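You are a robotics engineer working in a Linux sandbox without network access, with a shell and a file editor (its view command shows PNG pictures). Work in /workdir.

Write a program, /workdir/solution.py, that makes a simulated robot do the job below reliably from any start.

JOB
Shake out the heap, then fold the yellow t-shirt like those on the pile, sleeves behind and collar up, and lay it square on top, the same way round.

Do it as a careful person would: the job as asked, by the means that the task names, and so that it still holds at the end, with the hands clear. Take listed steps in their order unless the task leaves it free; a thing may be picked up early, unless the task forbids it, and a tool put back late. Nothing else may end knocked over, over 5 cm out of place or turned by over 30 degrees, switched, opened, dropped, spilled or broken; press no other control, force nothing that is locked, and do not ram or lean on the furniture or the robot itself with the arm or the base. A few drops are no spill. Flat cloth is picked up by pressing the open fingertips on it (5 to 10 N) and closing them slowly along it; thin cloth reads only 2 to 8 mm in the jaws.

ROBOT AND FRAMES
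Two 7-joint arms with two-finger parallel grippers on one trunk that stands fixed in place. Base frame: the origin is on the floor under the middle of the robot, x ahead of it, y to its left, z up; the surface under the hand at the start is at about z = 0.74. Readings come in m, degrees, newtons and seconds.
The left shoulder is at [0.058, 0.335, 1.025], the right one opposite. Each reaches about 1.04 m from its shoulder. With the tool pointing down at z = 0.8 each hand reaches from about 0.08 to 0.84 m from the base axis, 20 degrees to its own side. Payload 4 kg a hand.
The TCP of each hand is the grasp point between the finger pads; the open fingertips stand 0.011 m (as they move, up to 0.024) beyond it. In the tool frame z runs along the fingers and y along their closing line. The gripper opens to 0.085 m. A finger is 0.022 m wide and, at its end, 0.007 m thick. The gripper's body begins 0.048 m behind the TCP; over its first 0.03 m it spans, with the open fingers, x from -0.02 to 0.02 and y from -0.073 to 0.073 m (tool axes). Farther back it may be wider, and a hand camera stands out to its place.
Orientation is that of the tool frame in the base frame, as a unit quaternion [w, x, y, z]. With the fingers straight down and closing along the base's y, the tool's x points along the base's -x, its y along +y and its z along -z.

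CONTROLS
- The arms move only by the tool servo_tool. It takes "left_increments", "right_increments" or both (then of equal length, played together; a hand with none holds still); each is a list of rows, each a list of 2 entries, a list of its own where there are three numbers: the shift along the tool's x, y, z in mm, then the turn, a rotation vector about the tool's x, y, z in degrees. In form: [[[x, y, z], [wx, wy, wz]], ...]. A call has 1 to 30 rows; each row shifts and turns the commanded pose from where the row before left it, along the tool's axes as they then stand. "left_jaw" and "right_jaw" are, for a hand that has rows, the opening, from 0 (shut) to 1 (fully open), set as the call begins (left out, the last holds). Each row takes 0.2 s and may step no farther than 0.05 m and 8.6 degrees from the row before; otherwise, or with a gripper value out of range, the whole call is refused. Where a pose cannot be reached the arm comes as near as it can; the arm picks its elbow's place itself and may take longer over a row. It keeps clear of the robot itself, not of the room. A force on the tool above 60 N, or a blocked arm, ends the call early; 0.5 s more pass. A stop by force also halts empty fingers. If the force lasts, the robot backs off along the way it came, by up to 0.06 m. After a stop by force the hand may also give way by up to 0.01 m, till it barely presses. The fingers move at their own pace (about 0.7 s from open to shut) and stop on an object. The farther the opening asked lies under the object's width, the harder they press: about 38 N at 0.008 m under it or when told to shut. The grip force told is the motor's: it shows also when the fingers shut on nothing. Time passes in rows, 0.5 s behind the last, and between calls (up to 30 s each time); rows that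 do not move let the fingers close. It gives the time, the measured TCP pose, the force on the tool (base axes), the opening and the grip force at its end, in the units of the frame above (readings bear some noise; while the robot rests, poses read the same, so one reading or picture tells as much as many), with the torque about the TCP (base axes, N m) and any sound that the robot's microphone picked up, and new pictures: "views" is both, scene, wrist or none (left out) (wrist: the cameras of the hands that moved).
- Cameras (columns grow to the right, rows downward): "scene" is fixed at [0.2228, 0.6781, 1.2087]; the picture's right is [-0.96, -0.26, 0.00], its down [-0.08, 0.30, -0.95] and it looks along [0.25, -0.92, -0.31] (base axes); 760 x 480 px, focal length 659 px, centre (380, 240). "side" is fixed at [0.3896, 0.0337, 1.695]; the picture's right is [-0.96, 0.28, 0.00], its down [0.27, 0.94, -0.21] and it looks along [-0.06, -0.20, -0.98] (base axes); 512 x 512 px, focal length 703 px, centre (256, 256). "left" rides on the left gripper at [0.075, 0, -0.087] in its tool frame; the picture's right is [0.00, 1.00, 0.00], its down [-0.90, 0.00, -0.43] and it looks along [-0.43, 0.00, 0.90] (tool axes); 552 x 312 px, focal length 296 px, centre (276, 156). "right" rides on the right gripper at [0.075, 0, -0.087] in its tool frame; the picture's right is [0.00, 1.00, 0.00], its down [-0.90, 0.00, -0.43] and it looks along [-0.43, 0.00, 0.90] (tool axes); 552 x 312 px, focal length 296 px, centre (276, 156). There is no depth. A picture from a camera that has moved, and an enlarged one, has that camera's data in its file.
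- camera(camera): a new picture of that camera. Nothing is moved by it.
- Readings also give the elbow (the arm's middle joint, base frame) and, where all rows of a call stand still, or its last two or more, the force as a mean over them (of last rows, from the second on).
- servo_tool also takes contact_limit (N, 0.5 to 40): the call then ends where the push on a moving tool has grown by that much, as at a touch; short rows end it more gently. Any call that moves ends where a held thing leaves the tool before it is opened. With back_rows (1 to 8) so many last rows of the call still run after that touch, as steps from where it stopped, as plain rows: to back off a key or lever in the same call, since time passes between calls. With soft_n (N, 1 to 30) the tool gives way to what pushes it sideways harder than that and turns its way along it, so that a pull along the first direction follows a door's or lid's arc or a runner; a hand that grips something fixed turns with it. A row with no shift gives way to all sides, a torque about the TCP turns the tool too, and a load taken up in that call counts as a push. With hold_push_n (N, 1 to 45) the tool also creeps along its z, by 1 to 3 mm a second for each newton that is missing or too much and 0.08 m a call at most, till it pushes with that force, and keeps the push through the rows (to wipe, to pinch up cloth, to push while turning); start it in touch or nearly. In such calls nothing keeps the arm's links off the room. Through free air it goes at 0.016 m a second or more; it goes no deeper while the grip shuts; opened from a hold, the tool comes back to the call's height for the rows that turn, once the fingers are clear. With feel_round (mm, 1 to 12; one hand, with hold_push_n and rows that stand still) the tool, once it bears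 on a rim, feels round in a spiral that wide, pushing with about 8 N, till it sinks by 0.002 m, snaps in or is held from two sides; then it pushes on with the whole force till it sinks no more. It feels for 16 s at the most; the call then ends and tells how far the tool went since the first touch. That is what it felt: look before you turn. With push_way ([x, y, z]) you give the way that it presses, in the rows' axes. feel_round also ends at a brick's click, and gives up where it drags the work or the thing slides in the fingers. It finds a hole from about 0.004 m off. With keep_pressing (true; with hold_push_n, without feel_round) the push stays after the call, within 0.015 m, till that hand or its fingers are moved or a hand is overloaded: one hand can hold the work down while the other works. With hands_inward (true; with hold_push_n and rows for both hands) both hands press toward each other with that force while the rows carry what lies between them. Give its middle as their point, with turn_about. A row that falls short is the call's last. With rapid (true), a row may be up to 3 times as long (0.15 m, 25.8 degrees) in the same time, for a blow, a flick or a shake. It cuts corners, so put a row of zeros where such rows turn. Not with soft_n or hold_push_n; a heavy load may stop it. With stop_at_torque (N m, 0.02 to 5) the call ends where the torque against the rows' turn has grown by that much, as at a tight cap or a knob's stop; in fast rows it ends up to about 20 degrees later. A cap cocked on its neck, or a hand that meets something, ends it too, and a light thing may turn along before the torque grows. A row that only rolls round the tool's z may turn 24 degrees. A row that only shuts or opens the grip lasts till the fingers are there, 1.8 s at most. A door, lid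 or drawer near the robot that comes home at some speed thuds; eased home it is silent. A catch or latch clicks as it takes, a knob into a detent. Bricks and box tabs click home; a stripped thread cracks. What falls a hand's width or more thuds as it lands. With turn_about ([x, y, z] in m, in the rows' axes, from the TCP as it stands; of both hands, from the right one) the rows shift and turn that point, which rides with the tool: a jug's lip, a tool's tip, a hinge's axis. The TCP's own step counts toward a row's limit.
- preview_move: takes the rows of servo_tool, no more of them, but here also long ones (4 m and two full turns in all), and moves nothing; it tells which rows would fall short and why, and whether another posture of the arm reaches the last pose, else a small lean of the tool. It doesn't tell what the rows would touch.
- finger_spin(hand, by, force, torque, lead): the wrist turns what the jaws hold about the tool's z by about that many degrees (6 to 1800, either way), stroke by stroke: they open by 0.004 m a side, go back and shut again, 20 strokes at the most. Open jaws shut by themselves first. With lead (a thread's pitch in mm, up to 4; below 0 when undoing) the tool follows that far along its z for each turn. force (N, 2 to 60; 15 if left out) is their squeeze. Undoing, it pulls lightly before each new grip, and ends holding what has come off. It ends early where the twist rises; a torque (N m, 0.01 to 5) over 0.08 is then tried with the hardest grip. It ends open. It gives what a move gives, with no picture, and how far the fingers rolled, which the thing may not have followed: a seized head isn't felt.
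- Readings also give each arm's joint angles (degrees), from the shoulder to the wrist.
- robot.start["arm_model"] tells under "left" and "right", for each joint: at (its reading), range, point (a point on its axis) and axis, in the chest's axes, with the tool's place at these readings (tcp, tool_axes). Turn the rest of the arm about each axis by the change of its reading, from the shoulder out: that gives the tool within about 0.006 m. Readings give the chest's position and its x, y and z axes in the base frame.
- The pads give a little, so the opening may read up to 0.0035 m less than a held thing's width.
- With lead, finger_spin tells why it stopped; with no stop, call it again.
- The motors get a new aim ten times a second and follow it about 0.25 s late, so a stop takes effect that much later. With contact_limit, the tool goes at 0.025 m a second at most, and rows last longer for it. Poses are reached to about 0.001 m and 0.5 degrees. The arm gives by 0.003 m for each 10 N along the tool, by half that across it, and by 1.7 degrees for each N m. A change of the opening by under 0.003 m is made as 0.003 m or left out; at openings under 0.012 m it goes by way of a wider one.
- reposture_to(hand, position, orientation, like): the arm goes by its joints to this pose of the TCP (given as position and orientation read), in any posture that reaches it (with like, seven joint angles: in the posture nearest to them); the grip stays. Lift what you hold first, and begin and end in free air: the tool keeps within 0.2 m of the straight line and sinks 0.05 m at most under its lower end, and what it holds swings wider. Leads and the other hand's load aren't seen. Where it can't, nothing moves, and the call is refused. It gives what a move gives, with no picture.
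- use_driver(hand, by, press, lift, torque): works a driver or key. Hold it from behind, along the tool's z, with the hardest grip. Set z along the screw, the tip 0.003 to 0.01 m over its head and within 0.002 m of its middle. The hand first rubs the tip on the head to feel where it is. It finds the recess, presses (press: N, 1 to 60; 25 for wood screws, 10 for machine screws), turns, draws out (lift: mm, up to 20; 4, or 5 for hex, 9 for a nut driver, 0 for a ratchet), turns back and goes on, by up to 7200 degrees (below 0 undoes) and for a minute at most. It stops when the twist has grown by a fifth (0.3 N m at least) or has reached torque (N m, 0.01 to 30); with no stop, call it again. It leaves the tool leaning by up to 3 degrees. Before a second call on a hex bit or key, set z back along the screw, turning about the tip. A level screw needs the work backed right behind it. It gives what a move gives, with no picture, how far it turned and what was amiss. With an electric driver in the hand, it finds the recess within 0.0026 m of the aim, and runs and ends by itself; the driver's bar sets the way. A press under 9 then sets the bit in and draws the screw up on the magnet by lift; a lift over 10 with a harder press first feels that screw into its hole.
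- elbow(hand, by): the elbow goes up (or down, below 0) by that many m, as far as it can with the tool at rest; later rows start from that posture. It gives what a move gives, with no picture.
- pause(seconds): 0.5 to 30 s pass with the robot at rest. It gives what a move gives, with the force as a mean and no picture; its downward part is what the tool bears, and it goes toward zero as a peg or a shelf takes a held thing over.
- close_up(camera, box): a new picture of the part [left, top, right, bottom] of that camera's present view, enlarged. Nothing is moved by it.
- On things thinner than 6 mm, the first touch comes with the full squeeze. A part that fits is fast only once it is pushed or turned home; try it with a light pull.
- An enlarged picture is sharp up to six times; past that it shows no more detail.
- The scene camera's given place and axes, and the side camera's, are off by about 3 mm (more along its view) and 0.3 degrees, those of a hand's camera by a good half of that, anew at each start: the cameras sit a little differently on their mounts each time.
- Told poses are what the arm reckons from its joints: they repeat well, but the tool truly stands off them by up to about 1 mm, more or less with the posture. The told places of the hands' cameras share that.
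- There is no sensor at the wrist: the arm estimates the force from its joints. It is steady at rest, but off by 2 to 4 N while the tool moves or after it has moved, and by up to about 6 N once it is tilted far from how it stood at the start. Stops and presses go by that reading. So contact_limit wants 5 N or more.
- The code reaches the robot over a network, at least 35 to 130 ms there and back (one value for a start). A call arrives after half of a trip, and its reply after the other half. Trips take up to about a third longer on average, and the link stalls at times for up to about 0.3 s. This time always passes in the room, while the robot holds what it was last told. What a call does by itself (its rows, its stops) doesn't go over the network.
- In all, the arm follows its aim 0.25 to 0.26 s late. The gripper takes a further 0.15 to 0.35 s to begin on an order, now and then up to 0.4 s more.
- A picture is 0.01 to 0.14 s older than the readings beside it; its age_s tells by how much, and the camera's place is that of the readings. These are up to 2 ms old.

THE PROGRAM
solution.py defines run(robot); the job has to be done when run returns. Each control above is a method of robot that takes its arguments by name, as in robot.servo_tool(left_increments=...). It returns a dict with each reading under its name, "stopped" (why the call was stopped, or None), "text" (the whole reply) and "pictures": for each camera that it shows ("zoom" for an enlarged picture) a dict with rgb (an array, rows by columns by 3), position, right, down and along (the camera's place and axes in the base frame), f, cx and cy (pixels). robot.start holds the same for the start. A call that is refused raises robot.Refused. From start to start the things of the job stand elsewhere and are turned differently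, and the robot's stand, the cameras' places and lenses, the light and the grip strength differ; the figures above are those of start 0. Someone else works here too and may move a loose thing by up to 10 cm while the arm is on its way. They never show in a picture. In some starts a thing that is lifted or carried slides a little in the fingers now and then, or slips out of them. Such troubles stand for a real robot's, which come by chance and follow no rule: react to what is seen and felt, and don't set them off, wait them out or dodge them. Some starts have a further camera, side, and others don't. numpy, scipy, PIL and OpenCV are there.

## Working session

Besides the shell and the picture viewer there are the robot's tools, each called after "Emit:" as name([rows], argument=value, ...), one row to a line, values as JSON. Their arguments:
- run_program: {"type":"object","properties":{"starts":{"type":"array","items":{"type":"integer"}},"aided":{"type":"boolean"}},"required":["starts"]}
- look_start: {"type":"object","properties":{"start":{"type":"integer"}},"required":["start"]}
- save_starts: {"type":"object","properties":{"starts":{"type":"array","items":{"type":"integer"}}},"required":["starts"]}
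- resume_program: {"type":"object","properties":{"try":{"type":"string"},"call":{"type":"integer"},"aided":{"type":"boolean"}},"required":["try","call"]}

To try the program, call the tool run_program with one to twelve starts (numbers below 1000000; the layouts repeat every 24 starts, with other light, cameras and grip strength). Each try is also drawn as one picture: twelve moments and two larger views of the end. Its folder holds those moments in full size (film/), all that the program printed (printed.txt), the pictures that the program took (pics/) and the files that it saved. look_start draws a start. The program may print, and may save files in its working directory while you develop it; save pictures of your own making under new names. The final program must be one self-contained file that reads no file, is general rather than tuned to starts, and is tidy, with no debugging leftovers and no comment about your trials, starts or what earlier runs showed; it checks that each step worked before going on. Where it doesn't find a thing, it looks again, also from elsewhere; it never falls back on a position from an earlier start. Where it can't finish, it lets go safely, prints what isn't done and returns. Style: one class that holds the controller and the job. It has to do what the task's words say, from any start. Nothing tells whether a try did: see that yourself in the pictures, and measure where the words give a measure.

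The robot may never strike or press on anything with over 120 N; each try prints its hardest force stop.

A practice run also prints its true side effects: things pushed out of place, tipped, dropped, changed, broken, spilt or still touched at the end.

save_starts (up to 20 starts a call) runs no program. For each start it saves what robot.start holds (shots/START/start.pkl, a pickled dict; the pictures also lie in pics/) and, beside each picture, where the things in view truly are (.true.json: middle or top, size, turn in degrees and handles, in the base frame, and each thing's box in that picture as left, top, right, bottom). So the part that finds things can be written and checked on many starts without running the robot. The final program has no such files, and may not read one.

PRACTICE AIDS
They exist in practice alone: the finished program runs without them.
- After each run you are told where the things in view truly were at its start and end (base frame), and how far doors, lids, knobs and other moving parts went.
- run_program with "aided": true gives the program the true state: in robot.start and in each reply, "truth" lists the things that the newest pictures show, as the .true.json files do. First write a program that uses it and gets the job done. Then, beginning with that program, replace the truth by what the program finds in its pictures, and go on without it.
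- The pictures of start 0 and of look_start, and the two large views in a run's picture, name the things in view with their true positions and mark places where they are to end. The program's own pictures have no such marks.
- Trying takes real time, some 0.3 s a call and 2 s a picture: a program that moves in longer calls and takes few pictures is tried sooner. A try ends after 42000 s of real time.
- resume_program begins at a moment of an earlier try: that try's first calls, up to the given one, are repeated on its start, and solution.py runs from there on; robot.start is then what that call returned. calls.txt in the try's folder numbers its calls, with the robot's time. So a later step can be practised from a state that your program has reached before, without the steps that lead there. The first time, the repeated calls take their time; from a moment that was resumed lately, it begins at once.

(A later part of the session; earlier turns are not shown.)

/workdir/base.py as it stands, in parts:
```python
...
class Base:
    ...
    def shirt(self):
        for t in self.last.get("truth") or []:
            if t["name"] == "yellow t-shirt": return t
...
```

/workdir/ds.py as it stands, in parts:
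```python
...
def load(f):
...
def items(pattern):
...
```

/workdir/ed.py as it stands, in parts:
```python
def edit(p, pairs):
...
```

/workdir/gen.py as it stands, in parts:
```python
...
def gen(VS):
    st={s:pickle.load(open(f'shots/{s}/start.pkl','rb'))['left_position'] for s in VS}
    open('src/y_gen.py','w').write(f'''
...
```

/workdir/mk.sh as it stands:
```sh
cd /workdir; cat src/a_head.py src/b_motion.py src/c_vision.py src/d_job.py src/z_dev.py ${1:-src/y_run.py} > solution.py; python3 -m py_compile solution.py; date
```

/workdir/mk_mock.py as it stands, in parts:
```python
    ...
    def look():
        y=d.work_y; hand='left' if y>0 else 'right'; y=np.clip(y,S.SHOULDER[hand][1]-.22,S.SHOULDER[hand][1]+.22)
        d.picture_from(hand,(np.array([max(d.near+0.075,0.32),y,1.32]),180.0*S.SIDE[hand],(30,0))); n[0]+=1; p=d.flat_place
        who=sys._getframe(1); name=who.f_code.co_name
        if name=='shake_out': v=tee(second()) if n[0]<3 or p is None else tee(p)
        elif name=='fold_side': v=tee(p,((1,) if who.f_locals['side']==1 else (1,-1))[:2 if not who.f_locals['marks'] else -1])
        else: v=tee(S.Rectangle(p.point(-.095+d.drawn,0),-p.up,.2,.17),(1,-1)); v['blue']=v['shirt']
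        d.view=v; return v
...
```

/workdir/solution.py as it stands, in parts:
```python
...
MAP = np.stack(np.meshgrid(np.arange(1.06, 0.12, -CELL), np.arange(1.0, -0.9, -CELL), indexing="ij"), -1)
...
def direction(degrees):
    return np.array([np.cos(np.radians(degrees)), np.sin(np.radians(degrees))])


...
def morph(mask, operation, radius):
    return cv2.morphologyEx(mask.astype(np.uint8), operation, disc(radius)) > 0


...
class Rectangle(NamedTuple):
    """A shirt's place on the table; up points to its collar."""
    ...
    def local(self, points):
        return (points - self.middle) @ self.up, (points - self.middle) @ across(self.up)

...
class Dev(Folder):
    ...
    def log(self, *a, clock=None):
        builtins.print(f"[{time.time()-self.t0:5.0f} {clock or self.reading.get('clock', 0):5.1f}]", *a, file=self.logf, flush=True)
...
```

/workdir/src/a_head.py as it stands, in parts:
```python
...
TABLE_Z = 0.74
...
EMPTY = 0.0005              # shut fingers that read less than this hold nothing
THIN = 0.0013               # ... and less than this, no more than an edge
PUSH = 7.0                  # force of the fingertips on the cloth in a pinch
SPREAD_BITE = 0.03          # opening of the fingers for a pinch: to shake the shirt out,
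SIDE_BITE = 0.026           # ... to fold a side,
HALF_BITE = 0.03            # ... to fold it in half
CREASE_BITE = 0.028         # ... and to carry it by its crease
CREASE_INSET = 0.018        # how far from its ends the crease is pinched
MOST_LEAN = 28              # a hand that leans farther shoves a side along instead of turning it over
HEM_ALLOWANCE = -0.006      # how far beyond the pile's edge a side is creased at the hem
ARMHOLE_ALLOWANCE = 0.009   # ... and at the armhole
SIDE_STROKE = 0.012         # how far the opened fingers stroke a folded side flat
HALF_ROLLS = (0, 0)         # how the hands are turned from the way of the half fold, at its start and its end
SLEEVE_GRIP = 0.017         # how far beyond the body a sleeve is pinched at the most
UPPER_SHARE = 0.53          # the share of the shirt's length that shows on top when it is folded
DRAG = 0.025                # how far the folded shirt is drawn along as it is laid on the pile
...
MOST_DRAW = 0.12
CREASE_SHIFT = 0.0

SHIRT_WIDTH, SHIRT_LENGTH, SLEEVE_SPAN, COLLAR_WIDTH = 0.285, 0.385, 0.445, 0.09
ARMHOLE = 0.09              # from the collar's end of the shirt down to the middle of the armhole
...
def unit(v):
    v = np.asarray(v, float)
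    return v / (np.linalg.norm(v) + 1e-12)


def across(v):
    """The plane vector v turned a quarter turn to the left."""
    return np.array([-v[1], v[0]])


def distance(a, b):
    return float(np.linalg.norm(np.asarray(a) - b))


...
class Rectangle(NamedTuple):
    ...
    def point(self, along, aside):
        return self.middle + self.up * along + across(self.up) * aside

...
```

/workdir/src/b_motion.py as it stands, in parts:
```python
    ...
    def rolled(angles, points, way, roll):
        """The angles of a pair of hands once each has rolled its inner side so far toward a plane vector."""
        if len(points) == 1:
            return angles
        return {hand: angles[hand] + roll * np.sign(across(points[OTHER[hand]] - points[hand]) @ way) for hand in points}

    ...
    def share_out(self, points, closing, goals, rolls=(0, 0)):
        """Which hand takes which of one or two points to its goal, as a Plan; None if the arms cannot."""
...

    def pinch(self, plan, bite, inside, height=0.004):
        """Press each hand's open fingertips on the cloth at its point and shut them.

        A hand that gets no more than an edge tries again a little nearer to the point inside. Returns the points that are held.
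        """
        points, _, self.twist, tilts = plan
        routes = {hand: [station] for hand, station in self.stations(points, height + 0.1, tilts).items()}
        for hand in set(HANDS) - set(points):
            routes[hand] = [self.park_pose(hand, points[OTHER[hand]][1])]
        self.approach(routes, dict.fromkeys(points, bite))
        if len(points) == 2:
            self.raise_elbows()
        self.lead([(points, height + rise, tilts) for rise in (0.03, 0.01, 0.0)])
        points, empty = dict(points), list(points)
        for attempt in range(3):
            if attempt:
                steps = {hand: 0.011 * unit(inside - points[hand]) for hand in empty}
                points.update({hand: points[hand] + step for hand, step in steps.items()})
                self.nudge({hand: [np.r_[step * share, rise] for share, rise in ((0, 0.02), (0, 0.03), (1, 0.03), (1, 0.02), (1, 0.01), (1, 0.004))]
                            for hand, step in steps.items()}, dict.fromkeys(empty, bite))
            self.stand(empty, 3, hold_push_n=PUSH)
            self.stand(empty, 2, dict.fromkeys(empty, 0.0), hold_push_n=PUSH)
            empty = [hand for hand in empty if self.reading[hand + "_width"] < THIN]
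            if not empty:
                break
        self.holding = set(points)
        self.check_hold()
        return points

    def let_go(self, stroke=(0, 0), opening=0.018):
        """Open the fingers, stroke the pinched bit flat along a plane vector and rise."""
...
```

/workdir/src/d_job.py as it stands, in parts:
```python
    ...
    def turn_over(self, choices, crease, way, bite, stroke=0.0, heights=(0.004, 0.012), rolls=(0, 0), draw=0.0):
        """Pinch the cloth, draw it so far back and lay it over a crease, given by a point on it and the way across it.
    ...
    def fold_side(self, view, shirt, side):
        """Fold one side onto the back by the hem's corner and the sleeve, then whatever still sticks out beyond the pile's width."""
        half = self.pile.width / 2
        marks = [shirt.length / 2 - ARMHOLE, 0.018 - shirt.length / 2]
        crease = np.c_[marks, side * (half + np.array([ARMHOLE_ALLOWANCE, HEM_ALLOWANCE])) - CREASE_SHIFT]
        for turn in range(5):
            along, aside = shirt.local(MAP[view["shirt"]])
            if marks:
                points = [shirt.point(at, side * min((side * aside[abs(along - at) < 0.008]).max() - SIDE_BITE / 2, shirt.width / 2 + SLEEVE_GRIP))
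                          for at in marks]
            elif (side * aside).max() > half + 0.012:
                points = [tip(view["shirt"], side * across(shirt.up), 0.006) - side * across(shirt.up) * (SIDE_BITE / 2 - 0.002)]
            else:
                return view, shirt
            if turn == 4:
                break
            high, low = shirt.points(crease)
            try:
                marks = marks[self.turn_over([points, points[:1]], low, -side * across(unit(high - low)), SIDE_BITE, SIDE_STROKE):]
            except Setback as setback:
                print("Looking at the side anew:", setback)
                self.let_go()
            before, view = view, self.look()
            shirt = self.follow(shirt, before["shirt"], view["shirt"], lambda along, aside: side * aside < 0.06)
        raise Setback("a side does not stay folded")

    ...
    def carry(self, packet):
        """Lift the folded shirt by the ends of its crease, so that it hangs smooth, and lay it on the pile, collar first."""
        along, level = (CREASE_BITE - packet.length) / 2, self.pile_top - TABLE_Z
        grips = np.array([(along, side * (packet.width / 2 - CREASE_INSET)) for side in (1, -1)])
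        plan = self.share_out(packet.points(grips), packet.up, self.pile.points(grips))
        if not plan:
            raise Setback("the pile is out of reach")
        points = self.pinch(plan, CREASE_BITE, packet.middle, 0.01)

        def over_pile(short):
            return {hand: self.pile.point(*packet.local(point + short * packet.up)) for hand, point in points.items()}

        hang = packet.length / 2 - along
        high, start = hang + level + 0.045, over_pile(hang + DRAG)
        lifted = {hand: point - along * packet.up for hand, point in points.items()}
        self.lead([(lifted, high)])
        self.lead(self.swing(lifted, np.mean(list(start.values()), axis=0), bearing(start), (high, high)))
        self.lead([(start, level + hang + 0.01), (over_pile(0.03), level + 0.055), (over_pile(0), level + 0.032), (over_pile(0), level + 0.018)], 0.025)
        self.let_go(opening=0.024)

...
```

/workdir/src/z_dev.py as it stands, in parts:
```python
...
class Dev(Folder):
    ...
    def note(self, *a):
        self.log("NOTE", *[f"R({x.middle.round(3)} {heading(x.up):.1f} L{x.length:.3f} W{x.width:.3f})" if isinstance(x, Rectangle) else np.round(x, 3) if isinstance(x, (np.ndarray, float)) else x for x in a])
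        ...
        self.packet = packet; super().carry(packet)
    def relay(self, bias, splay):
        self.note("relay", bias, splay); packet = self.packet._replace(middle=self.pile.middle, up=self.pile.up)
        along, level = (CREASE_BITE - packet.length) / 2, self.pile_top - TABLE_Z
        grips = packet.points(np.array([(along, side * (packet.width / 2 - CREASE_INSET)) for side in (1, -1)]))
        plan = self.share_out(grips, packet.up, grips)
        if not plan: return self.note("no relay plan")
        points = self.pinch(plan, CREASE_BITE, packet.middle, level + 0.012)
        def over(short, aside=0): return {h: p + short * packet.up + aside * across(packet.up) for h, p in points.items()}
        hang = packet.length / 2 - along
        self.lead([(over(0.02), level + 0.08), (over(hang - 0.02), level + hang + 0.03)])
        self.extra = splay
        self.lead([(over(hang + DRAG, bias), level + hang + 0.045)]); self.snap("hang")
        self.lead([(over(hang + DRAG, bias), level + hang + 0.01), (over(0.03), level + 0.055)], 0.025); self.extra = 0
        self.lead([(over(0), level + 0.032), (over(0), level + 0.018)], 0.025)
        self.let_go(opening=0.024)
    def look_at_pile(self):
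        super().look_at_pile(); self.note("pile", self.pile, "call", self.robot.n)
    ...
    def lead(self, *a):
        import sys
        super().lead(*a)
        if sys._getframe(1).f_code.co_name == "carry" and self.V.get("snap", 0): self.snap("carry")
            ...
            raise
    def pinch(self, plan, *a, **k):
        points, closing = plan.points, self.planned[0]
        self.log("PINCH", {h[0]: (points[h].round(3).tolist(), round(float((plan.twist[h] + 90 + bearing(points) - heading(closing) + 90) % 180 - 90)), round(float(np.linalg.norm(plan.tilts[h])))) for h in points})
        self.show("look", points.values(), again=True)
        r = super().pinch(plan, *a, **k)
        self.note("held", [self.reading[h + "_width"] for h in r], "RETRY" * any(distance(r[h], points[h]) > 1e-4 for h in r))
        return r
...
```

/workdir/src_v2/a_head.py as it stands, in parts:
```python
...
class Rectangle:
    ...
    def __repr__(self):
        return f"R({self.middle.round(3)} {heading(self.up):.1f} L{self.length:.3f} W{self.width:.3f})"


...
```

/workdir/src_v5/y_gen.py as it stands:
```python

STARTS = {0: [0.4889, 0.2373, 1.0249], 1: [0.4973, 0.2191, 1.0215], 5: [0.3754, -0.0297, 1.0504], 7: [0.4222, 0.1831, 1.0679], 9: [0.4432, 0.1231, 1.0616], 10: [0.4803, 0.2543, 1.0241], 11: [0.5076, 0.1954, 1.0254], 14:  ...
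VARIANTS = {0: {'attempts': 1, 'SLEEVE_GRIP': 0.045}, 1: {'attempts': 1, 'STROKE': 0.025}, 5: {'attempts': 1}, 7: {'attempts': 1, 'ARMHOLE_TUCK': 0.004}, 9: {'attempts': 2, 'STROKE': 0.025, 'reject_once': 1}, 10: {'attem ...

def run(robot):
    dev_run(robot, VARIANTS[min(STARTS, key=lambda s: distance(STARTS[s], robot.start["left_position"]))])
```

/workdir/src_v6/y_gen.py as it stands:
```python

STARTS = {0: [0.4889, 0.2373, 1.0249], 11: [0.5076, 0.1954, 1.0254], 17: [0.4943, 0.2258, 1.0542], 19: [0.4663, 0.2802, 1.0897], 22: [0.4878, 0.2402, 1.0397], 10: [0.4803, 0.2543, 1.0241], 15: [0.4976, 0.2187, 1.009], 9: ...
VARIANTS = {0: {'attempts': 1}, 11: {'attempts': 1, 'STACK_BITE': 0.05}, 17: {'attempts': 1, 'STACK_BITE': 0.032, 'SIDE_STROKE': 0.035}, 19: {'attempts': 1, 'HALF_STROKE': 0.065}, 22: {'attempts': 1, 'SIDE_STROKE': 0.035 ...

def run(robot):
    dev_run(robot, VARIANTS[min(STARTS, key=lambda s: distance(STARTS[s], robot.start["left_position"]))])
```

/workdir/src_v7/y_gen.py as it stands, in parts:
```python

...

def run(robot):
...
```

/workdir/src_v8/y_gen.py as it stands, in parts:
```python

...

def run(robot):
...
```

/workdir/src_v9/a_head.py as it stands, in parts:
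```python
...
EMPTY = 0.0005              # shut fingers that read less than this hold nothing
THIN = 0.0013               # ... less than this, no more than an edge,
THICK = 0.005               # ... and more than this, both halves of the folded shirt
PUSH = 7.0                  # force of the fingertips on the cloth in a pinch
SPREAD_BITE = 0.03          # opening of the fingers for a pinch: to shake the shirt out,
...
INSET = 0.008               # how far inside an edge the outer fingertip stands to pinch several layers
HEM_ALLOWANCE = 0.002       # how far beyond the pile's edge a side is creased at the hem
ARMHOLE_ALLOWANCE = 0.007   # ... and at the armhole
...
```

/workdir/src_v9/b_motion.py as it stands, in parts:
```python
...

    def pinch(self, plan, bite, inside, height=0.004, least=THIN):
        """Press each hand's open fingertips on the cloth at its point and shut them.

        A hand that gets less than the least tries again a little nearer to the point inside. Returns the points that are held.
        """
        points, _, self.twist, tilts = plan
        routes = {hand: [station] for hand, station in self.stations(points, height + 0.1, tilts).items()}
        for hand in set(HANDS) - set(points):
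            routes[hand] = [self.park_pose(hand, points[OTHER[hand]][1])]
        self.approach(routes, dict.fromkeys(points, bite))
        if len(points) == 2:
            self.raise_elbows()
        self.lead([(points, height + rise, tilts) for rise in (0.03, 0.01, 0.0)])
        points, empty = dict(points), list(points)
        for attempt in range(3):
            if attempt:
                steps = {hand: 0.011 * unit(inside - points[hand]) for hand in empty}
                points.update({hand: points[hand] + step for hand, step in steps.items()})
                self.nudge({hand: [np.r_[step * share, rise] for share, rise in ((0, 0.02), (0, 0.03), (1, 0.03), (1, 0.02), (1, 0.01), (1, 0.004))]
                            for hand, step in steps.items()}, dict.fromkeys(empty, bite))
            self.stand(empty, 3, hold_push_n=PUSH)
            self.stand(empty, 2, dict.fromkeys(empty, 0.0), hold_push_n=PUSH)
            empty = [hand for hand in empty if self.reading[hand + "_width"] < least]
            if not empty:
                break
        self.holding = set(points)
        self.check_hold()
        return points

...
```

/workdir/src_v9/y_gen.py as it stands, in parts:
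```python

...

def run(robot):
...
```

```bash
cd /workdir; cat > po.py <<'E'
"""print offset on table vs. end"""
import sys,glob,re,cv2,numpy as np
import solution as S
for g in sys.argv[1:]:
  for d in sorted(glob.glob('runs/'+g)):
    out=None
    for l in open(d+'/log.txt'):
        m=re.search(r'TRUTH (\d+) (.*)',l)
        if m: k=int(m.group(1)); T=eval(m.group(2))
        m=re.search(r'strip R\(\[\s*(\S+)\s+(\S+)\s*\] (\S+) L(\S+) W(\S+)\)',l)
        if m:
            x,y,h,L,W=map(float,m.groups()); R=S.Rectangle(np.array([x,y]),S.direction(h),L,W); sn=-R.local(np.array(T['neck'][:2]))[1]; sh=h
        m=re.search(r'NOTE packet R\(\[\s*(\S+)\s+(\S+)\s*\] (\S+) L(\S+) W(\S+)\)',l)
        if m:
            x,y,h,L,W=map(float,m.groups()); R=S.Rectangle(np.array([x,y]),S.direction(h),L,W)
            try: z=np.load(f'{d}/s{k:02d}.npz')
            except: continue
            a,b=R.local(S.MAP[S.morph(z['blue'],cv2.MORPH_OPEN,.004)]); bs=np.arange(b.min()+.012,b.max()-.012,.004); lo=[a[abs(b-c)<.003].min() for c in bs]
            out=f"{d[5:].replace('start','').ljust(7)} stripN {sn*1e3:3.0f} crease-strip {(h-sh)%360-180:4.0f} | waves aside {(b.max()+b.min())*500:3.0f} turn {-np.degrees(np.polyfit(bs,lo,1)[0]):3.0f} low {(np.mean(lo)+L/2)*1e3:3.0f} N {R.local(np.array(T['neck'][:2]))[1]*1e3:3.0f}"
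        m=re.search(r'NOTE square (\w+) sun \[\s*(\S+)\s+(\S+)\s*\] turn (\S+) waves (\S+) over (\S+)',l)
        if m and out: print(out,'| end sun %3.0f %3.0f turn %3.0f over %2.0f'%(1e3*float(m.group(2)),1e3*float(m.group(3)),float(m.group(4)),1e3*float(m.group(6)))); out=None
E
python3 po.py '013_*' '014_*' '017_*' '018_*'
```

```text
014_0   stripN   2 crease-strip   -0 | waves aside   3 turn  -1 low  31 N   2 | end sun  11  11 turn  -1 over 13
014_1   stripN   9 crease-strip   -2 | waves aside  10 turn   1 low  20 N  20 | end sun   1  22 turn   2 over 15
014_10  stripN  -3 crease-strip    2 | waves aside   1 turn  -4 low  21 N  -4 | end sun  12   4 turn  -2 over  5
014_15  stripN   4 crease-strip    4 | waves aside   2 turn   2 low  26 N  -0 | end sun  19  20 turn   9 over 42
014_22  stripN   5 crease-strip    1 | waves aside  -2 turn  -0 low  23 N   5 | end sun   2   7 turn  -2 over 35
014_5   stripN  -4 crease-strip    6 | waves aside   1 turn   4 low  28 N -29 | end sun  11   2 turn   2 over 20
014_9   stripN  -5 crease-strip   -3 | waves aside  -6 turn  -1 low  12 N  11 | end sun   5   8 turn   5 over 14
014_9   stripN  -7 crease-strip    1 | waves aside  -3 turn   1 low  17 N   0 | end sun   1   7 turn  -1 over 23
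017_0   stripN   3 crease-strip   -6 | waves aside   0 turn  -0 low   9 N   8 | end sun  26  16 turn  -9 over 85
017_10  stripN   0 crease-strip    0 | waves aside   4 turn  -1 low  23 N  -1 | end sun  27   8 turn  -3 over 18
017_12  stripN   3 crease-strip    0 | waves aside   5 turn  -3 low  11 N  -5 | end sun  26  12 turn  -4 over 26
017_15  stripN   7 crease-strip   -1 | waves aside   2 turn  -1 low   1 N   8 | end sun  15  13 turn  -5 over 24
017_19  stripN   6 crease-strip   -3 | waves aside   2 turn   5 low   4 N  -2 | end sun  22 -16 turn   3 over 91
017_22  stripN   3 crease-strip   -3 | waves aside  -8 turn   4 low  18 N   0 | end sun  30  11 turn   5 over 25
017_3   stripN  -5 crease-strip    0 | waves aside   0 turn   2 low  -2 N -10 | end sun   1   4 turn   6 over 19
017_4   stripN   5 crease-strip    1 | waves aside   1 turn  -1 low  19 N   1 | end sun   7   4 turn   3 over 15
017_7   stripN   4 crease-strip   -2 | waves aside  -7 turn   2 low  12 N  -4 | end sun  13  -1 turn  -4 over 34
017_9   stripN  -7 crease-strip    1 | waves aside   3 turn  -4 low  26 N  -5 | end sun  24  12 turn   4 over 18
018_0   stripN   4 crease-strip    3 | waves aside   6 turn   2 low  13 N  -4 | end sun   4  11 turn   0 over 40
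018_10  stripN  -7 crease-strip    2 | waves aside  -3 turn   1 low  29 N -15 | end sun  24   6 turn   4 over 56
018_12  stripN  -1 crease-strip    6 | waves aside  -8 turn   5 low  15 N -24 | end sun   8   2 turn   8 over 32
018_14  stripN   2 crease-strip    9 | waves aside  18 turn  16 low  13 N  -3 | end sun   2  18 turn   3 over 25
018_15  stripN  -6 crease-strip   -3 | waves aside -11 turn  11 low  11 N  -5 | end sun   2   2 turn  10 over 44
018_22  stripN  13 crease-strip    3 | waves aside   7 turn   6 low  20 N   6 | end sun   8  18 turn   5 over 37
018_3   stripN  -2 crease-strip    3 | waves aside   3 turn   6 low  15 N -10 | end sun   3   5 turn   7 over 12
018_4   stripN  12 crease-strip    3 | waves aside  11 turn  -1 low  20 N   3 | end sun   3  14 turn   4 over 46
018_5   stripN  10 crease-strip    5 | waves aside  14 turn   6 low  21 N   7 | end sun   5  20 turn   5 over 18
018_7   stripN   5 crease-strip   -1 | waves aside   0 turn   5 low  24 N  -9 | end sun   9  15 turn   7 over 17
```

```bash
cd /workdir; cp -r src src_v10; python3 - <<'E'
from ed import edit
edit('src/a_head.py',[
("THIN = 0.0013               # ... and less than this, no more than an edge\n","THIN = 0.0013               # ... less than this, no more than an edge\nALL_LAYERS = 0.0055         # ... and less than this at the crease, not the folded sides\n"),
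("CREASE_BITE = 0.028 ","CREASE_BITE = 0.038 "),
("HEM_ALLOWANCE = -0.006 ","HEM_ALLOWANCE = 0.002  "),
("ARMHOLE_ALLOWANCE = 0.009","ARMHOLE_ALLOWANCE = 0.003"),
("SLEEVE_GRIP = 0.017","SLEEVE_GRIP = 0.042"),
("CREASE_SHIFT = 0.0\n",""),
])
edit('src/b_motion.py',[
(("    def pinch(self, plan","        points, _, self.twist"),'''    def pinch(self, plan, bite, inside, height=0.004, least=THIN):
        """Press each hand's open fingertips on the cloth at its point and shut them.

        A hand that gets less than the least thickness tries again, wider and nearer to the point inside. Returns the points that are held.
        """
'''),
("for hand, step in steps.items()}, dict.fromkeys(empty, bite))","for hand, step in steps.items()}, dict.fromkeys(empty, bite + 0.01 * attempt))"),
("steps = {hand: 0.011 * unit(inside - points[hand]) for hand in empty}","steps = {hand: 0.011 * inward for hand in empty}"),
("def pinch(self, plan, bite, inside,","def pinch(self, plan, bite, inside,"),
('''self.reading[hand + "_width"] < THIN]''','''self.reading[hand + "_width"] < least]'''),
("steps = {hand: 0.011 * inward for hand in empty}","steps = {hand: 0.011 * unit(inside - points[hand]) for hand in empty}"),
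])
edit('src/d_job.py',[
(("        marks = [shirt.length / 2 - ARMHOLE","        for turn in range(5)"),'''        marks = np.linspace(shirt.length / 2 - ARMHOLE, 0.018 - shirt.length / 2, 3)
        crease = np.c_[marks[[0, -1]], side * (half + np.array([ARMHOLE_ALLOWANCE, HEM_ALLOWANCE]))]
'''),
("        for turn in range(5):\n            along, aside = shirt.local(MAP[view[\"shirt\"]])\n            if marks:","        for turn in range(6):\n            along, aside = shirt.local(MAP[view[\"shirt\"]])\n            if len(marks):"),
("                          for at in marks]","                          for at in np.unique(marks[[0, -1]])[::-1]]"),
("if turn == 4:","if turn == 5:"),
("                marks = marks[self.turn_over([points, points[:1]], low, -side * across(unit(high - low)), SIDE_BITE, SIDE_STROKE):]",
 "                hands = self.turn_over([points, points[:1]], low, -side * across(unit(high - low)), SIDE_BITE, SIDE_STROKE)\n                marks = marks[1:] if hands == 1 else []"),
("points = self.pinch(plan, CREASE_BITE, packet.middle, 0.01)","points = self.pinch(plan, CREASE_BITE, packet.point(1, 0), 0.01, ALL_LAYERS)"),
("self.let_go(opening=0.024)","self.let_go(opening=CREASE_BITE - 0.004)"),
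])
edit('src/z_dev.py',[
(("    def relay(self","    def look_at_pile"),'''    def relay(self, bite, twist):
        self.note("relay", bite, twist); packet = self.packet._replace(middle=self.pile.middle, up=self.pile.up)
        along, level = (bite - packet.length) / 2, self.pile_top - TABLE_Z
        grips = packet.points(np.array([(along, side * (packet.width / 2 - CREASE_INSET)) for side in (1, -1)]))
        plan = self.share_out(grips, packet.up, grips)
        if not plan: return self.note("no relay plan")
        points = self.pinch(plan, bite, packet.point(1, 0), level + 0.012)
        mid = np.mean(list(points.values()), axis=0)
        def over(short, k=1): return {h: mid + (p - mid) * k + short * packet.up for h, p in points.items()}
        hang = packet.length / 2 - along; tw = self.rolled(self.twist, points, packet.up, twist); k = np.sinc(twist / 180) - 0.03 * bool(twist)
        self.lead([(over(0.02), level + 0.08), (over(hang - 0.02, k), level + hang + 0.03, None, tw), (over(hang + DRAG, k), level + hang + 0.045, None, tw)])
        self.lead([(over(hang + DRAG, k), level + hang + 0.01, None, tw), (over(0.1, k), level + 0.11, None, tw), (over(0.03), level + 0.055), (over(0), level + 0.032), (over(0), level + 0.018)], 0.025)
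        self.let_go(opening=bite - 0.004)
'''),
('''        self.note("held", [self.reading[h + "_width"] for h in r], "RETRY" * any(distance(r[h], points[h]) > 1e-4 for h in r))''',
 '''        self.note("held", [self.reading[h + "_width"] for h in r], "RETRY" * any(distance(r[h], points[h]) > 1e-4 for h in r), [round(distance(r[h], points[h]) / .011) for h in r].__repr__().replace("[", "(").replace("]", ")"))'''),
])
E
sed -n '/def fold_side/,/def best_draw/p' src/d_job.py; sed -i 's/sides = .*XXXX//' mk_mock.py; sed -i "s/\[:2 if not who.f_locals\['marks'\] else -1\]/[:2 if not len(who.f_locals['marks']) else -1]/" mk_mock.py; cat mv.py
python3 - <<'E'
import pickle
from gen import gen
V={}
for i,s in enumerate([14,5,15,10,1,2,6,8,16,20,21,23]):
    V[s]=dict(attempts=1,CREASE_BITE=(.038,.048)[i%2],relay=[((.048,.038)[i%2],(0,0,25,25)[i%4])])
gen(V); pickle.dump(V,open('/tmp/V.pkl','wb'))
E
sh mk.sh; python3 mv.py
```

```text
    def fold_side(self, view, shirt, side):
        """Fold one side onto the back by the hem's corner and the sleeve, then whatever still sticks out beyond the pile's width."""
        half = self.pile.width / 2
        marks = np.linspace(shirt.length / 2 - ARMHOLE, 0.018 - shirt.length / 2, 3)
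        crease = np.c_[marks[[0, -1]], side * (half + np.array([ARMHOLE_ALLOWANCE, HEM_ALLOWANCE]))]
        for turn in range(6):
            along, aside = shirt.local(MAP[view["shirt"]])
            if len(marks):
                points = [shirt.point(at, side * min((side * aside[abs(along - at) < 0.008]).max() - SIDE_BITE / 2, shirt.width / 2 + SLEEVE_GRIP))
                          for at in np.unique(marks[[0, -1]])[::-1]]
            elif (side * aside).max() > half + 0.012:
                points = [tip(view["shirt"], side * across(shirt.up), 0.006) - side * across(shirt.up) * (SIDE_BITE / 2 - 0.002)]
            else:
                return view, shirt
            if turn == 5:
                break
            high, low = shirt.points(crease)
            try:
                hands = self.turn_over([points, points[:1]], low, -side * across(unit(high - low)), SIDE_BITE, SIDE_STROKE)
                marks = marks[1:] if hands == 1 else []
            except Setback as setback:
                print("Looking at the side anew:", setback)
                self.let_go()
            before, view = view, self.look()
            shirt = self.follow(shirt, before["shirt"], view["shirt"], lambda along, aside: side * aside < 0.06)
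        raise Setback("a side does not stay folded")

    def best_draw(self, strip):
import pickle,subprocess,os
V=pickle.load(open('/tmp/V.pkl','rb')); it=list(V.items())
for a,b in zip(it[::2],it[1::2]):
    ps=[subprocess.Popen(['sh',f,str(s)],env=dict(os.environ,V=repr(v)),cwd='/workdir') for f,(s,v) in (('mk_run.sh',a),('mk_run2.sh',b))]
    [p.wait() for p in ps]
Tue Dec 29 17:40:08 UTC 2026
14 ok 196 160 4 gap 0.005 (2, 'right') wall -0.041 2 0:0/-60:45 30:45/0:6 0:0 0:0 0:6 0:0 0:0 0:21 0:18/0:0 0:0/0:21 0:0/0:0 BY None draw 0.12 4 
5 ok 148 145 12 gap 0.015 (1, 'right') wall -0.037 4 0:12/0:0 0:0/0:0 0:0/0:0 0:0/10:24 0:0/0:0 0:0/0:0 0:45/0:0 BY None draw 0.12 0 
10 ok 145 -135 7 gap 0.032 (1, 'right') wall -0.003 6 0:0/0:0 0:0/0:0 0:0/0:0 0:0/0:0 0:0/0:0 0:0/0:0 0:0/0:0 BY None draw 0.1 0 
15 ok 145 -135 5 gap 0.032 (1, 'right') wall -0.021 6 0:0/0:0 0:0/0:0 0:0/0:0 0:0/0:0 0:0/0:0 0:0/0:0 0:0/0:0 BY None draw 0.1 0 
2 ok 145 -135 11 gap 0.035 (1, 'right') wall -0.047 1 0:0/0:0 0:0/0:0 0:0/0:12 0:0/0:0 0:0/0:0 0:0/0:0 0:0/0:0 BY None draw 0.12 0 
1 ok 144 -135 13 gap 0.024 (5, 'right') wall -0.02 2 0:0/0:0 0:0/0:0 0:0/0:0 0:0/0:0 0:0/0:0 0:0/0:0 0:0/0:0 BY None draw 0.04 0 
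6 ok 145 -135 13 gap 0.014 (1, 'right') wall -0.012 2 0:0/0:0 0:0/0:0 0:0/0:0 0:0/0:0 0:0/0:0 0:0/0:0 0:0/0:0 BY None draw 0.02 0 
8 ok 146 -135 4 gap 0.024 (1, 'right') wall -0.048 1 0:0/0:3 0:0/0:0 0:0/0:12 0:0/0:0 0:0/0:0 0:0/0:0 0:0/0:0 BY None draw 0.12 0 
20 ok 146 -135 4 gap 0.018 (1, 'right') wall -0.039 1 0:0/0:0 0:0/0:0 0:0/0:0 0:0/0:0 0:0/0:0 0:0/0:0 0:0/0:0 BY None draw 0.1 0 
16 ok 159 -145 8 gap 0.01 (1, 'right') wall -0.034 3 0:0/0:0 0:0/0:0 0:0/0:21 0:0 0:18/0:0 0:0/0:0 0:0/0:0 0:3/0:0 BY None draw 0.12 1 
21 ok 145 -135 14 gap 0.038 (6, 'left') wall -0.006 6 0:0/0:0 0:0/0:0 0:0/0:0 0:0/0:0 0:0/0:0 0:0/0:0 0:0/0:0 BY None draw 0.04 0 
23 ok 145 -135 11 gap 0.031 (5, 'right') wall -0.027 2 0:0/0:0 0:0/0:0 0:0/0:0 0:0/0:0 0:0/0:0 0:0/0:0 0:3/0:0 BY None draw 0.06 0 
```

```bash
cd /workdir; sh mk.sh src/y_gen.py; tail -8 solution.py | cut -c1-300
```

```text
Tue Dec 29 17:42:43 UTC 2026
        import traceback
        d.log(traceback.format_exc()); builtins.print(traceback.format_exc()[-80:])

STARTS = {14: [0.4929, 0.4977, 1.0205], 5: [0.3754, -0.0297, 1.0504], 15: [0.4976, 0.2187, 1.009], 10: [0.4803, 0.2543, 1.0241], 1: [0.4973, 0.2191, 1.0215], 2: [0.4976, 0.2173, 1.0335], 6: [0.441, 0.1307, 1.1131], 8: [0.4909, 0.2335, 1.0337], 16: [0.447, 0.1075, 1.0797], 20: [0.4955, 0.2232, 1.0455
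VARIANTS = {14: {'attempts': 1, 'CREASE_BITE': 0.038, 'relay': [(0.048, 0)]}, 5: {'attempts': 1, 'CREASE_BITE': 0.048, 'relay': [(0.038, 0)]}, 15: {'attempts': 1, 'CREASE_BITE': 0.038, 'relay': [(0.048, 25)]}, 10: {'attempts': 1, 'CREASE_BITE': 0.048, 'relay': [(0.038, 25)]}, 1: {'attempts': 1, 'CRE

def run(robot):
    dev_run(robot, VARIANTS[min(STARTS, key=lambda s: distance(STARTS[s], robot.start["left_position"]))])
```

Emit:
run_program(starts=[14,5,15,10,1,2,6,8,16,20,21,23], aided=true)

```text
start 14: the program ran to its end; ended at 193 s after 92 calls; force stops 0; side effects: none; picture: runs/019_start14/film.png
truly, at the start (base frame, m): yellow t-shirt middle [0.655, 0.341, 0.774], its own corners (two of the hem, then the upper outer ends) [[0.554, 0.315, 0.742], [0.648, 0.309, 0.741], [0.733, 0.284, 0.743], [0.614, 0.436, 0.741]], the middle of its top edge [0.751, 0.388, 0.751], 23% lying open; folded yellow t-shirt middle [0.659, 0.026, 0.778], turned -114.0 degrees; folded yellow t-shirt middle [0.659, 0.027, 0.758], turned -116.0 degrees
truly, at the end (base frame, m): yellow t-shirt middle [0.662, 0.365, 0.746], its own corners (two of the hem, then the upper outer ends) [[0.894, 0.409, 0.742], [0.768, 0.188, 0.742], [0.547, 0.31, 0.76], [0.634, 0.516, 0.741]], the middle of its top edge [0.492, 0.403, 0.742], 77% lying open
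ot on the pile")
<run_path>.GiveUp: the shirt is not folded and not on the pile

start 5: the program ran to its end; ended at 236 s after 97 calls; force stops 0; side effects: none; picture: runs/019_start5/film.png
truly, at the start (base frame, m): yellow t-shirt middle [0.652, -0.287, 0.774], its own corners (two of the hem, then the upper outer ends) [[0.552, -0.317, 0.742], [0.647, -0.319, 0.741], [0.733, -0.34, 0.743], [0.607, -0.194, 0.741]], the middle of its top edge [0.745, -0.235, 0.751], 22% lying open; folded yellow t-shirt middle [0.624, -0.517, 0.778], turned -77.0 degrees; folded yellow t-shirt middle [0.626, -0.51, 0.758], turned -79.0 degrees; pile board middle [0.627, -0.515, 0.744], turned -78.0 degrees
truly, at the end (base frame, m): yellow t-shirt middle [0.614, -0.511, 0.802], its own corners (two of the hem, then the upper outer ends) [[0.694, -0.482, 0.798], [0.708, -0.524, 0.798], [0.663, -0.517, 0.803], [0.657, -0.485, 0.8]], the middle of its top edge [0.691, -0.477, 0.803], 27% lying open; folded yellow t-shirt middle [0.624, -0.517, 0.778], turned -77.0 degrees; folded yellow t-shirt middle [0.626, -0.51, 0.758], turned -79.0 degrees; pile board middle [0.627, -0.515, 0.744], turned -78.0 degrees
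 but not neatly")
<run_path>.GiveUp: the shirt lies on the pile, but not neatly

start 15: the program ran to its end; ended at 239 s after 100 calls; force stops 0; side effects: none; picture: runs/019_start15/film.png
truly, at the start (base frame, m): yellow t-shirt middle [0.471, 0.064, 0.774], its own corners (two of the hem, then the upper outer ends) [[0.367, 0.06, 0.742], [0.458, 0.034, 0.741], [0.536, -0.009, 0.743], [0.452, 0.165, 0.741]], the middle of its top edge [0.575, 0.089, 0.751], 23% lying open; folded yellow t-shirt middle [0.585, -0.197, 0.778], turned -75.0 degrees; folded yellow t-shirt middle [0.587, -0.19, 0.758], turned -77.0 degrees; pile board middle [0.588, -0.195, 0.744], turned -76.0 degrees
truly, at the end (base frame, m): yellow t-shirt middle [0.569, -0.197, 0.802], its own corners (two of the hem, then the upper outer ends) [[0.64, -0.165, 0.808], [0.636, -0.237, 0.8], [0.621, -0.184, 0.795], [0.599, -0.125, 0.796]], the middle of its top edge [0.66, -0.168, 0.795], 28% lying open; folded yellow t-shirt middle [0.584, -0.198, 0.778], turned -76.0 degrees; folded yellow t-shirt middle [0.586, -0.19, 0.758], turned -77.0 degrees; pile board middle [0.587, -0.195, 0.744], turned -76.0 degrees

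start 10: the program ran to its end; ended at 250 s after 102 calls; force stops 0; side effects: none; picture: runs/019_start10/film.png
truly, at the start (base frame, m): yellow t-shirt middle [0.474, 0.029, 0.774], its own corners (two of the hem, then the upper outer ends) [[0.37, 0.036, 0.742], [0.458, 0.0, 0.741], [0.531, -0.05, 0.743], [0.465, 0.132, 0.741]], the middle of its top edge [0.58, 0.044, 0.751], 23% lying open; folded yellow t-shirt middle [0.629, -0.23, 0.778], turned -80.0 degrees; folded yellow t-shirt middle [0.632, -0.224, 0.758], turned -81.0 degrees; pile board middle [0.632, -0.228, 0.744], turned -80.0 degrees
truly, at the end (base frame, m): yellow t-shirt middle [0.601, -0.231, 0.802], its own corners (two of the hem, then the upper outer ends) [[0.691, -0.185, 0.799], [0.67, -0.276, 0.796], [0.692, -0.263, 0.797], [0.533, -0.167, 0.818]], the middle of its top edge [0.687, -0.186, 0.804], 28% lying open; folded yellow t-shirt middle [0.629, -0.23, 0.778], turned -79.0 degrees; folded yellow t-shirt middle [0.632, -0.224, 0.758], turned -81.0 degrees; pile board middle [0.632, -0.228, 0.744], turned -80.0 degrees
 but not neatly")
<run_path>.GiveUp: the shirt lies on the pile, but not neatly

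start 1: the program ran to its end; ended at 255 s after 102 calls; force stops 0; side effects: none; picture: runs/019_start1/film.png
truly, at the start (base frame, m): yellow t-shirt middle [0.535, -0.056, 0.774], its own corners (two of the hem, then the upper outer ends) [[0.431, -0.067, 0.742], [0.524, -0.087, 0.741], [0.605, -0.124, 0.743], [0.509, 0.044, 0.741]], the middle of its top edge [0.637, -0.024, 0.751], 23% lying open; folded yellow t-shirt middle [0.409, -0.268, 0.778], turned -68.0 degrees; folded yellow t-shirt middle [0.41, -0.261, 0.758], turned -70.0 degrees; pile board middle [0.411, -0.265, 0.744], turned -69.0 degrees
truly, at the end (base frame, m): yellow t-shirt middle [0.393, -0.267, 0.802], its own corners (two of the hem, then the upper outer ends) [[0.47, -0.231, 0.798], [0.458, -0.322, 0.803], [0.461, -0.3, 0.794], [0.412, -0.216, 0.798]], the middle of its top edge [0.467, -0.195, 0.8], 29% lying open; folded yellow t-shirt middle [0.404, -0.271, 0.778], turned -68.0 degrees; folded yellow t-shirt middle [0.406, -0.263, 0.758], turned -70.0 degrees; pile board middle [0.407, -0.267, 0.744], turned -69.0 degrees
 but not neatly")
<run_path>.GiveUp: the shirt lies on the pile, but not neatly

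start 2: the program ran to its end; ended at 250 s after 103 calls; force stops 0; side effects: none; picture: runs/019_start2/film.png
truly, at the start (base frame, m): yellow t-shirt middle [0.604, 0.017, 0.774], its own corners (two of the hem, then the upper outer ends) [[0.503, -0.008, 0.742], [0.597, -0.015, 0.741], [0.682, -0.041, 0.743], [0.564, 0.113, 0.741]], the middle of its top edge [0.7, 0.063, 0.751], 23% lying open; folded yellow t-shirt middle [0.489, -0.303, 0.778], turned -78.0 degrees; folded yellow t-shirt middle [0.492, -0.296, 0.758], turned -79.0 degrees; pile board middle [0.492, -0.3, 0.744], turned -78.0 degrees
truly, at the end (base frame, m): yellow t-shirt middle [0.472, -0.297, 0.802], its own corners (two of the hem, then the upper outer ends) [[0.525, -0.275, 0.796], [0.514, -0.314, 0.802], [0.54, -0.317, 0.793], [0.499, -0.243, 0.798]], the middle of its top edge [0.564, -0.26, 0.79], 27% lying open; folded yellow t-shirt middle [0.494, -0.302, 0.778], turned -79.0 degrees; folded yellow t-shirt middle [0.496, -0.296, 0.758], turned -80.0 degrees; pile board middle [0.493, -0.3, 0.744], turned -78.0 degrees
 but not neatly")
<run_path>.GiveUp: the shirt lies on the pile, but not neatly

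start 6: the program ran to its end; ended at 244 s after 103 calls; force stops 0; side effects: none; picture: runs/019_start6/film.png
truly, at the start (base frame, m): yellow t-shirt middle [0.513, 0.025, 0.774], its own corners (two of the hem, then the upper outer ends) [[0.417, -0.015, 0.742], [0.511, -0.008, 0.741], [0.599, -0.02, 0.743], [0.459, 0.114, 0.741]], the middle of its top edge [0.6, 0.086, 0.751], 23% lying open; folded yellow t-shirt middle [0.457, -0.295, 0.778], turned -97.0 degrees; folded yellow t-shirt middle [0.459, -0.293, 0.758], turned -98.0 degrees; pile board middle [0.46, -0.294, 0.744], turned -97.0 degrees
truly, at the end (base frame, m): yellow t-shirt middle [0.436, -0.288, 0.802], its own corners (two of the hem, then the upper outer ends) [[0.483, -0.269, 0.797], [0.446, -0.387, 0.787], [0.482, -0.307, 0.799], [0.487, -0.264, 0.807]], the middle of its top edge [0.541, -0.294, 0.79], 30% lying open; folded yellow t-shirt middle [0.456, -0.295, 0.778], turned -97.0 degrees; folded yellow t-shirt middle [0.459, -0.293, 0.758], turned -98.0 degrees; pile board middle [0.46, -0.294, 0.744], turned -97.0 degrees

start 8: the program ran to its end; ended at 231 s after 88 calls; force stops 0; side effects: none; picture: runs/019_start8/film.png
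truly, at the start (base frame, m): yellow t-shirt middle [0.622, 0.042, 0.774], its own corners (two of the hem, then the upper outer ends) [[0.52, 0.018, 0.742], [0.615, 0.01, 0.741], [0.7, -0.016, 0.743], [0.583, 0.138, 0.741]], the middle of its top edge [0.718, 0.087, 0.751], 22% lying open; folded yellow t-shirt middle [0.582, -0.26, 0.778], turned -100.0 degrees; folded yellow t-shirt middle [0.584, -0.259, 0.758], turned -101.0 degrees; pile board middle [0.586, -0.259, 0.744], turned -100.0 degrees
truly, at the end (base frame, m): yellow t-shirt middle [0.445, 0.157, 0.745], its own corners (two of the hem, then the upper outer ends) [[0.641, 0.255, 0.742], [0.591, -0.022, 0.747], [0.352, -0.042, 0.751], [0.379, 0.365, 0.748]], the middle of its top edge [0.448, 0.164, 0.746], 71% lying open; folded yellow t-shirt middle [0.582, -0.26, 0.778], turned -100.0 degrees; folded yellow t-shirt middle [0.584, -0.259, 0.758], turned -101.0 degrees; pile board middle [0.586, -0.259, 0.744], turned -100.0 degrees
 be shaken out flat")
<run_path>.GiveUp: the shirt could not be shaken out flat

start 16: the program ran to its end; ended at 240 s after 98 calls; force stops 0; side effects: none; picture: runs/019_start16/film.png
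truly, at the start (base frame, m): yellow t-shirt middle [0.627, 0.001, 0.774], its own corners (two of the hem, then the upper outer ends) [[0.529, -0.034, 0.742], [0.624, -0.031, 0.741], [0.711, -0.048, 0.743], [0.578, 0.092, 0.741]], the middle of its top edge [0.718, 0.057, 0.751], 23% lying open; folded yellow t-shirt middle [0.557, -0.315, 0.778], turned -99.0 degrees; folded yellow t-shirt middle [0.559, -0.313, 0.758], turned -100.0 degrees; pile board middle [0.56, -0.314, 0.744], turned -99.0 degrees
truly, at the end (base frame, m): yellow t-shirt middle [0.536, -0.307, 0.802], its own corners (two of the hem, then the upper outer ends) [[0.612, -0.312, 0.808], [0.598, -0.372, 0.798], [0.586, -0.344, 0.794], [0.573, -0.274, 0.797]], the middle of its top edge [0.634, -0.3, 0.801], 29% lying open; folded yellow t-shirt middle [0.555, -0.315, 0.778], turned -99.0 degrees; folded yellow t-shirt middle [0.558, -0.313, 0.758], turned -100.0 degrees; pile board middle [0.56, -0.314, 0.744], turned -99.0 degrees

start 20: the program ran to its end; ended at 243 s after 103 calls; force stops 0; side effects: none; picture: runs/019_start20/film.png
truly, at the start (base frame, m): yellow t-shirt middle [0.587, 0.012, 0.774], its own corners (two of the hem, then the upper outer ends) [[0.491, -0.028, 0.742], [0.585, -0.021, 0.741], [0.673, -0.033, 0.743], [0.533, 0.101, 0.741]], the middle of its top edge [0.674, 0.073, 0.751], 23% lying open; folded yellow t-shirt middle [0.472, -0.19, 0.778], turned -89.0 degrees; folded yellow t-shirt middle [0.476, -0.187, 0.758], turned -90.0 degrees; pile board middle [0.476, -0.188, 0.744], turned -89.0 degrees
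truly, at the end (base frame, m): yellow t-shirt middle [0.448, -0.187, 0.802], its own corners (two of the hem, then the upper outer ends) [[0.503, -0.18, 0.803], [0.482, -0.212, 0.799], [0.503, -0.217, 0.795], [0.474, -0.16, 0.798]], the middle of its top edge [0.551, -0.178, 0.79], 30% lying open; folded yellow t-shirt middle [0.471, -0.19, 0.778], turned -88.0 degrees; folded yellow t-shirt middle [0.476, -0.187, 0.758], turned -90.0 degrees; pile board middle [0.475, -0.188, 0.744], turned -89.0 degrees

start 21: the program ran to its end; ended at 50 s after 17 calls; force stops 0; side effects: none; picture: runs/019_start21/film.png
truly, at the start (base frame, m): yellow t-shirt middle [0.552, 0.013, 0.774], its own corners (two of the hem, then the upper outer ends) [[0.463, -0.041, 0.742], [0.556, -0.02, 0.741], [0.644, -0.019, 0.743], [0.486, 0.093, 0.741]], the middle of its top edge [0.631, 0.085, 0.751], 22% lying open; folded yellow t-shirt middle [0.512, -0.292, 0.778], turned -59.0 degrees; folded yellow t-shirt middle [0.512, -0.29, 0.758], turned -61.0 degrees; pile board middle [0.514, -0.289, 0.744], turned -60.0 degrees
truly, at the end (base frame, m): yellow t-shirt middle [0.552, 0.013, 0.774], its own corners (two of the hem, then the upper outer ends) [[0.463, -0.041, 0.742], [0.556, -0.02, 0.741], [0.644, -0.019, 0.743], [0.486, 0.093, 0.741]], the middle of its top edge [0.631, 0.085, 0.751], 22% lying open; folded yellow t-shirt middle [0.512, -0.292, 0.778], turned -59.0 degrees; folded yellow t-shirt middle [0.512, -0.29, 0.758], turned -61.0 degrees; pile board middle [0.514, -0.289, 0.744], turned -60.0 degrees
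)
<run_path>.GiveUp: the table with the pile of folded shirts is not to be seen

start 23: the program ran to its end; ended at 238 s after 101 calls; force stops 0; side effects: none; picture: runs/019_start23/film.png
truly, at the start (base frame, m): yellow t-shirt middle [0.59, -0.011, 0.774], its own corners (two of the hem, then the upper outer ends) [[0.505, -0.07, 0.742], [0.596, -0.043, 0.741], [0.684, -0.036, 0.743], [0.519, 0.064, 0.741]], the middle of its top edge [0.663, 0.067, 0.751], 23% lying open; folded yellow t-shirt middle [0.574, -0.309, 0.778], turned -89.0 degrees; folded yellow t-shirt middle [0.578, -0.306, 0.758], turned -90.0 degrees; pile board middle [0.577, -0.307, 0.744], turned -90.0 degrees
truly, at the end (base frame, m): yellow t-shirt middle [0.557, -0.31, 0.803], its own corners (two of the hem, then the upper outer ends) [[0.593, -0.297, 0.806], [0.616, -0.342, 0.799], [0.59, -0.36, 0.804], [0.582, -0.278, 0.805]], the middle of its top edge [0.658, -0.305, 0.79], 28% lying open; folded yellow t-shirt middle [0.572, -0.309, 0.778], turned -89.0 degrees; folded yellow t-shirt middle [0.576, -0.306, 0.758], turned -90.0 degrees; pile board middle [0.576, -0.307, 0.744], turned -90.0 degrees
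```

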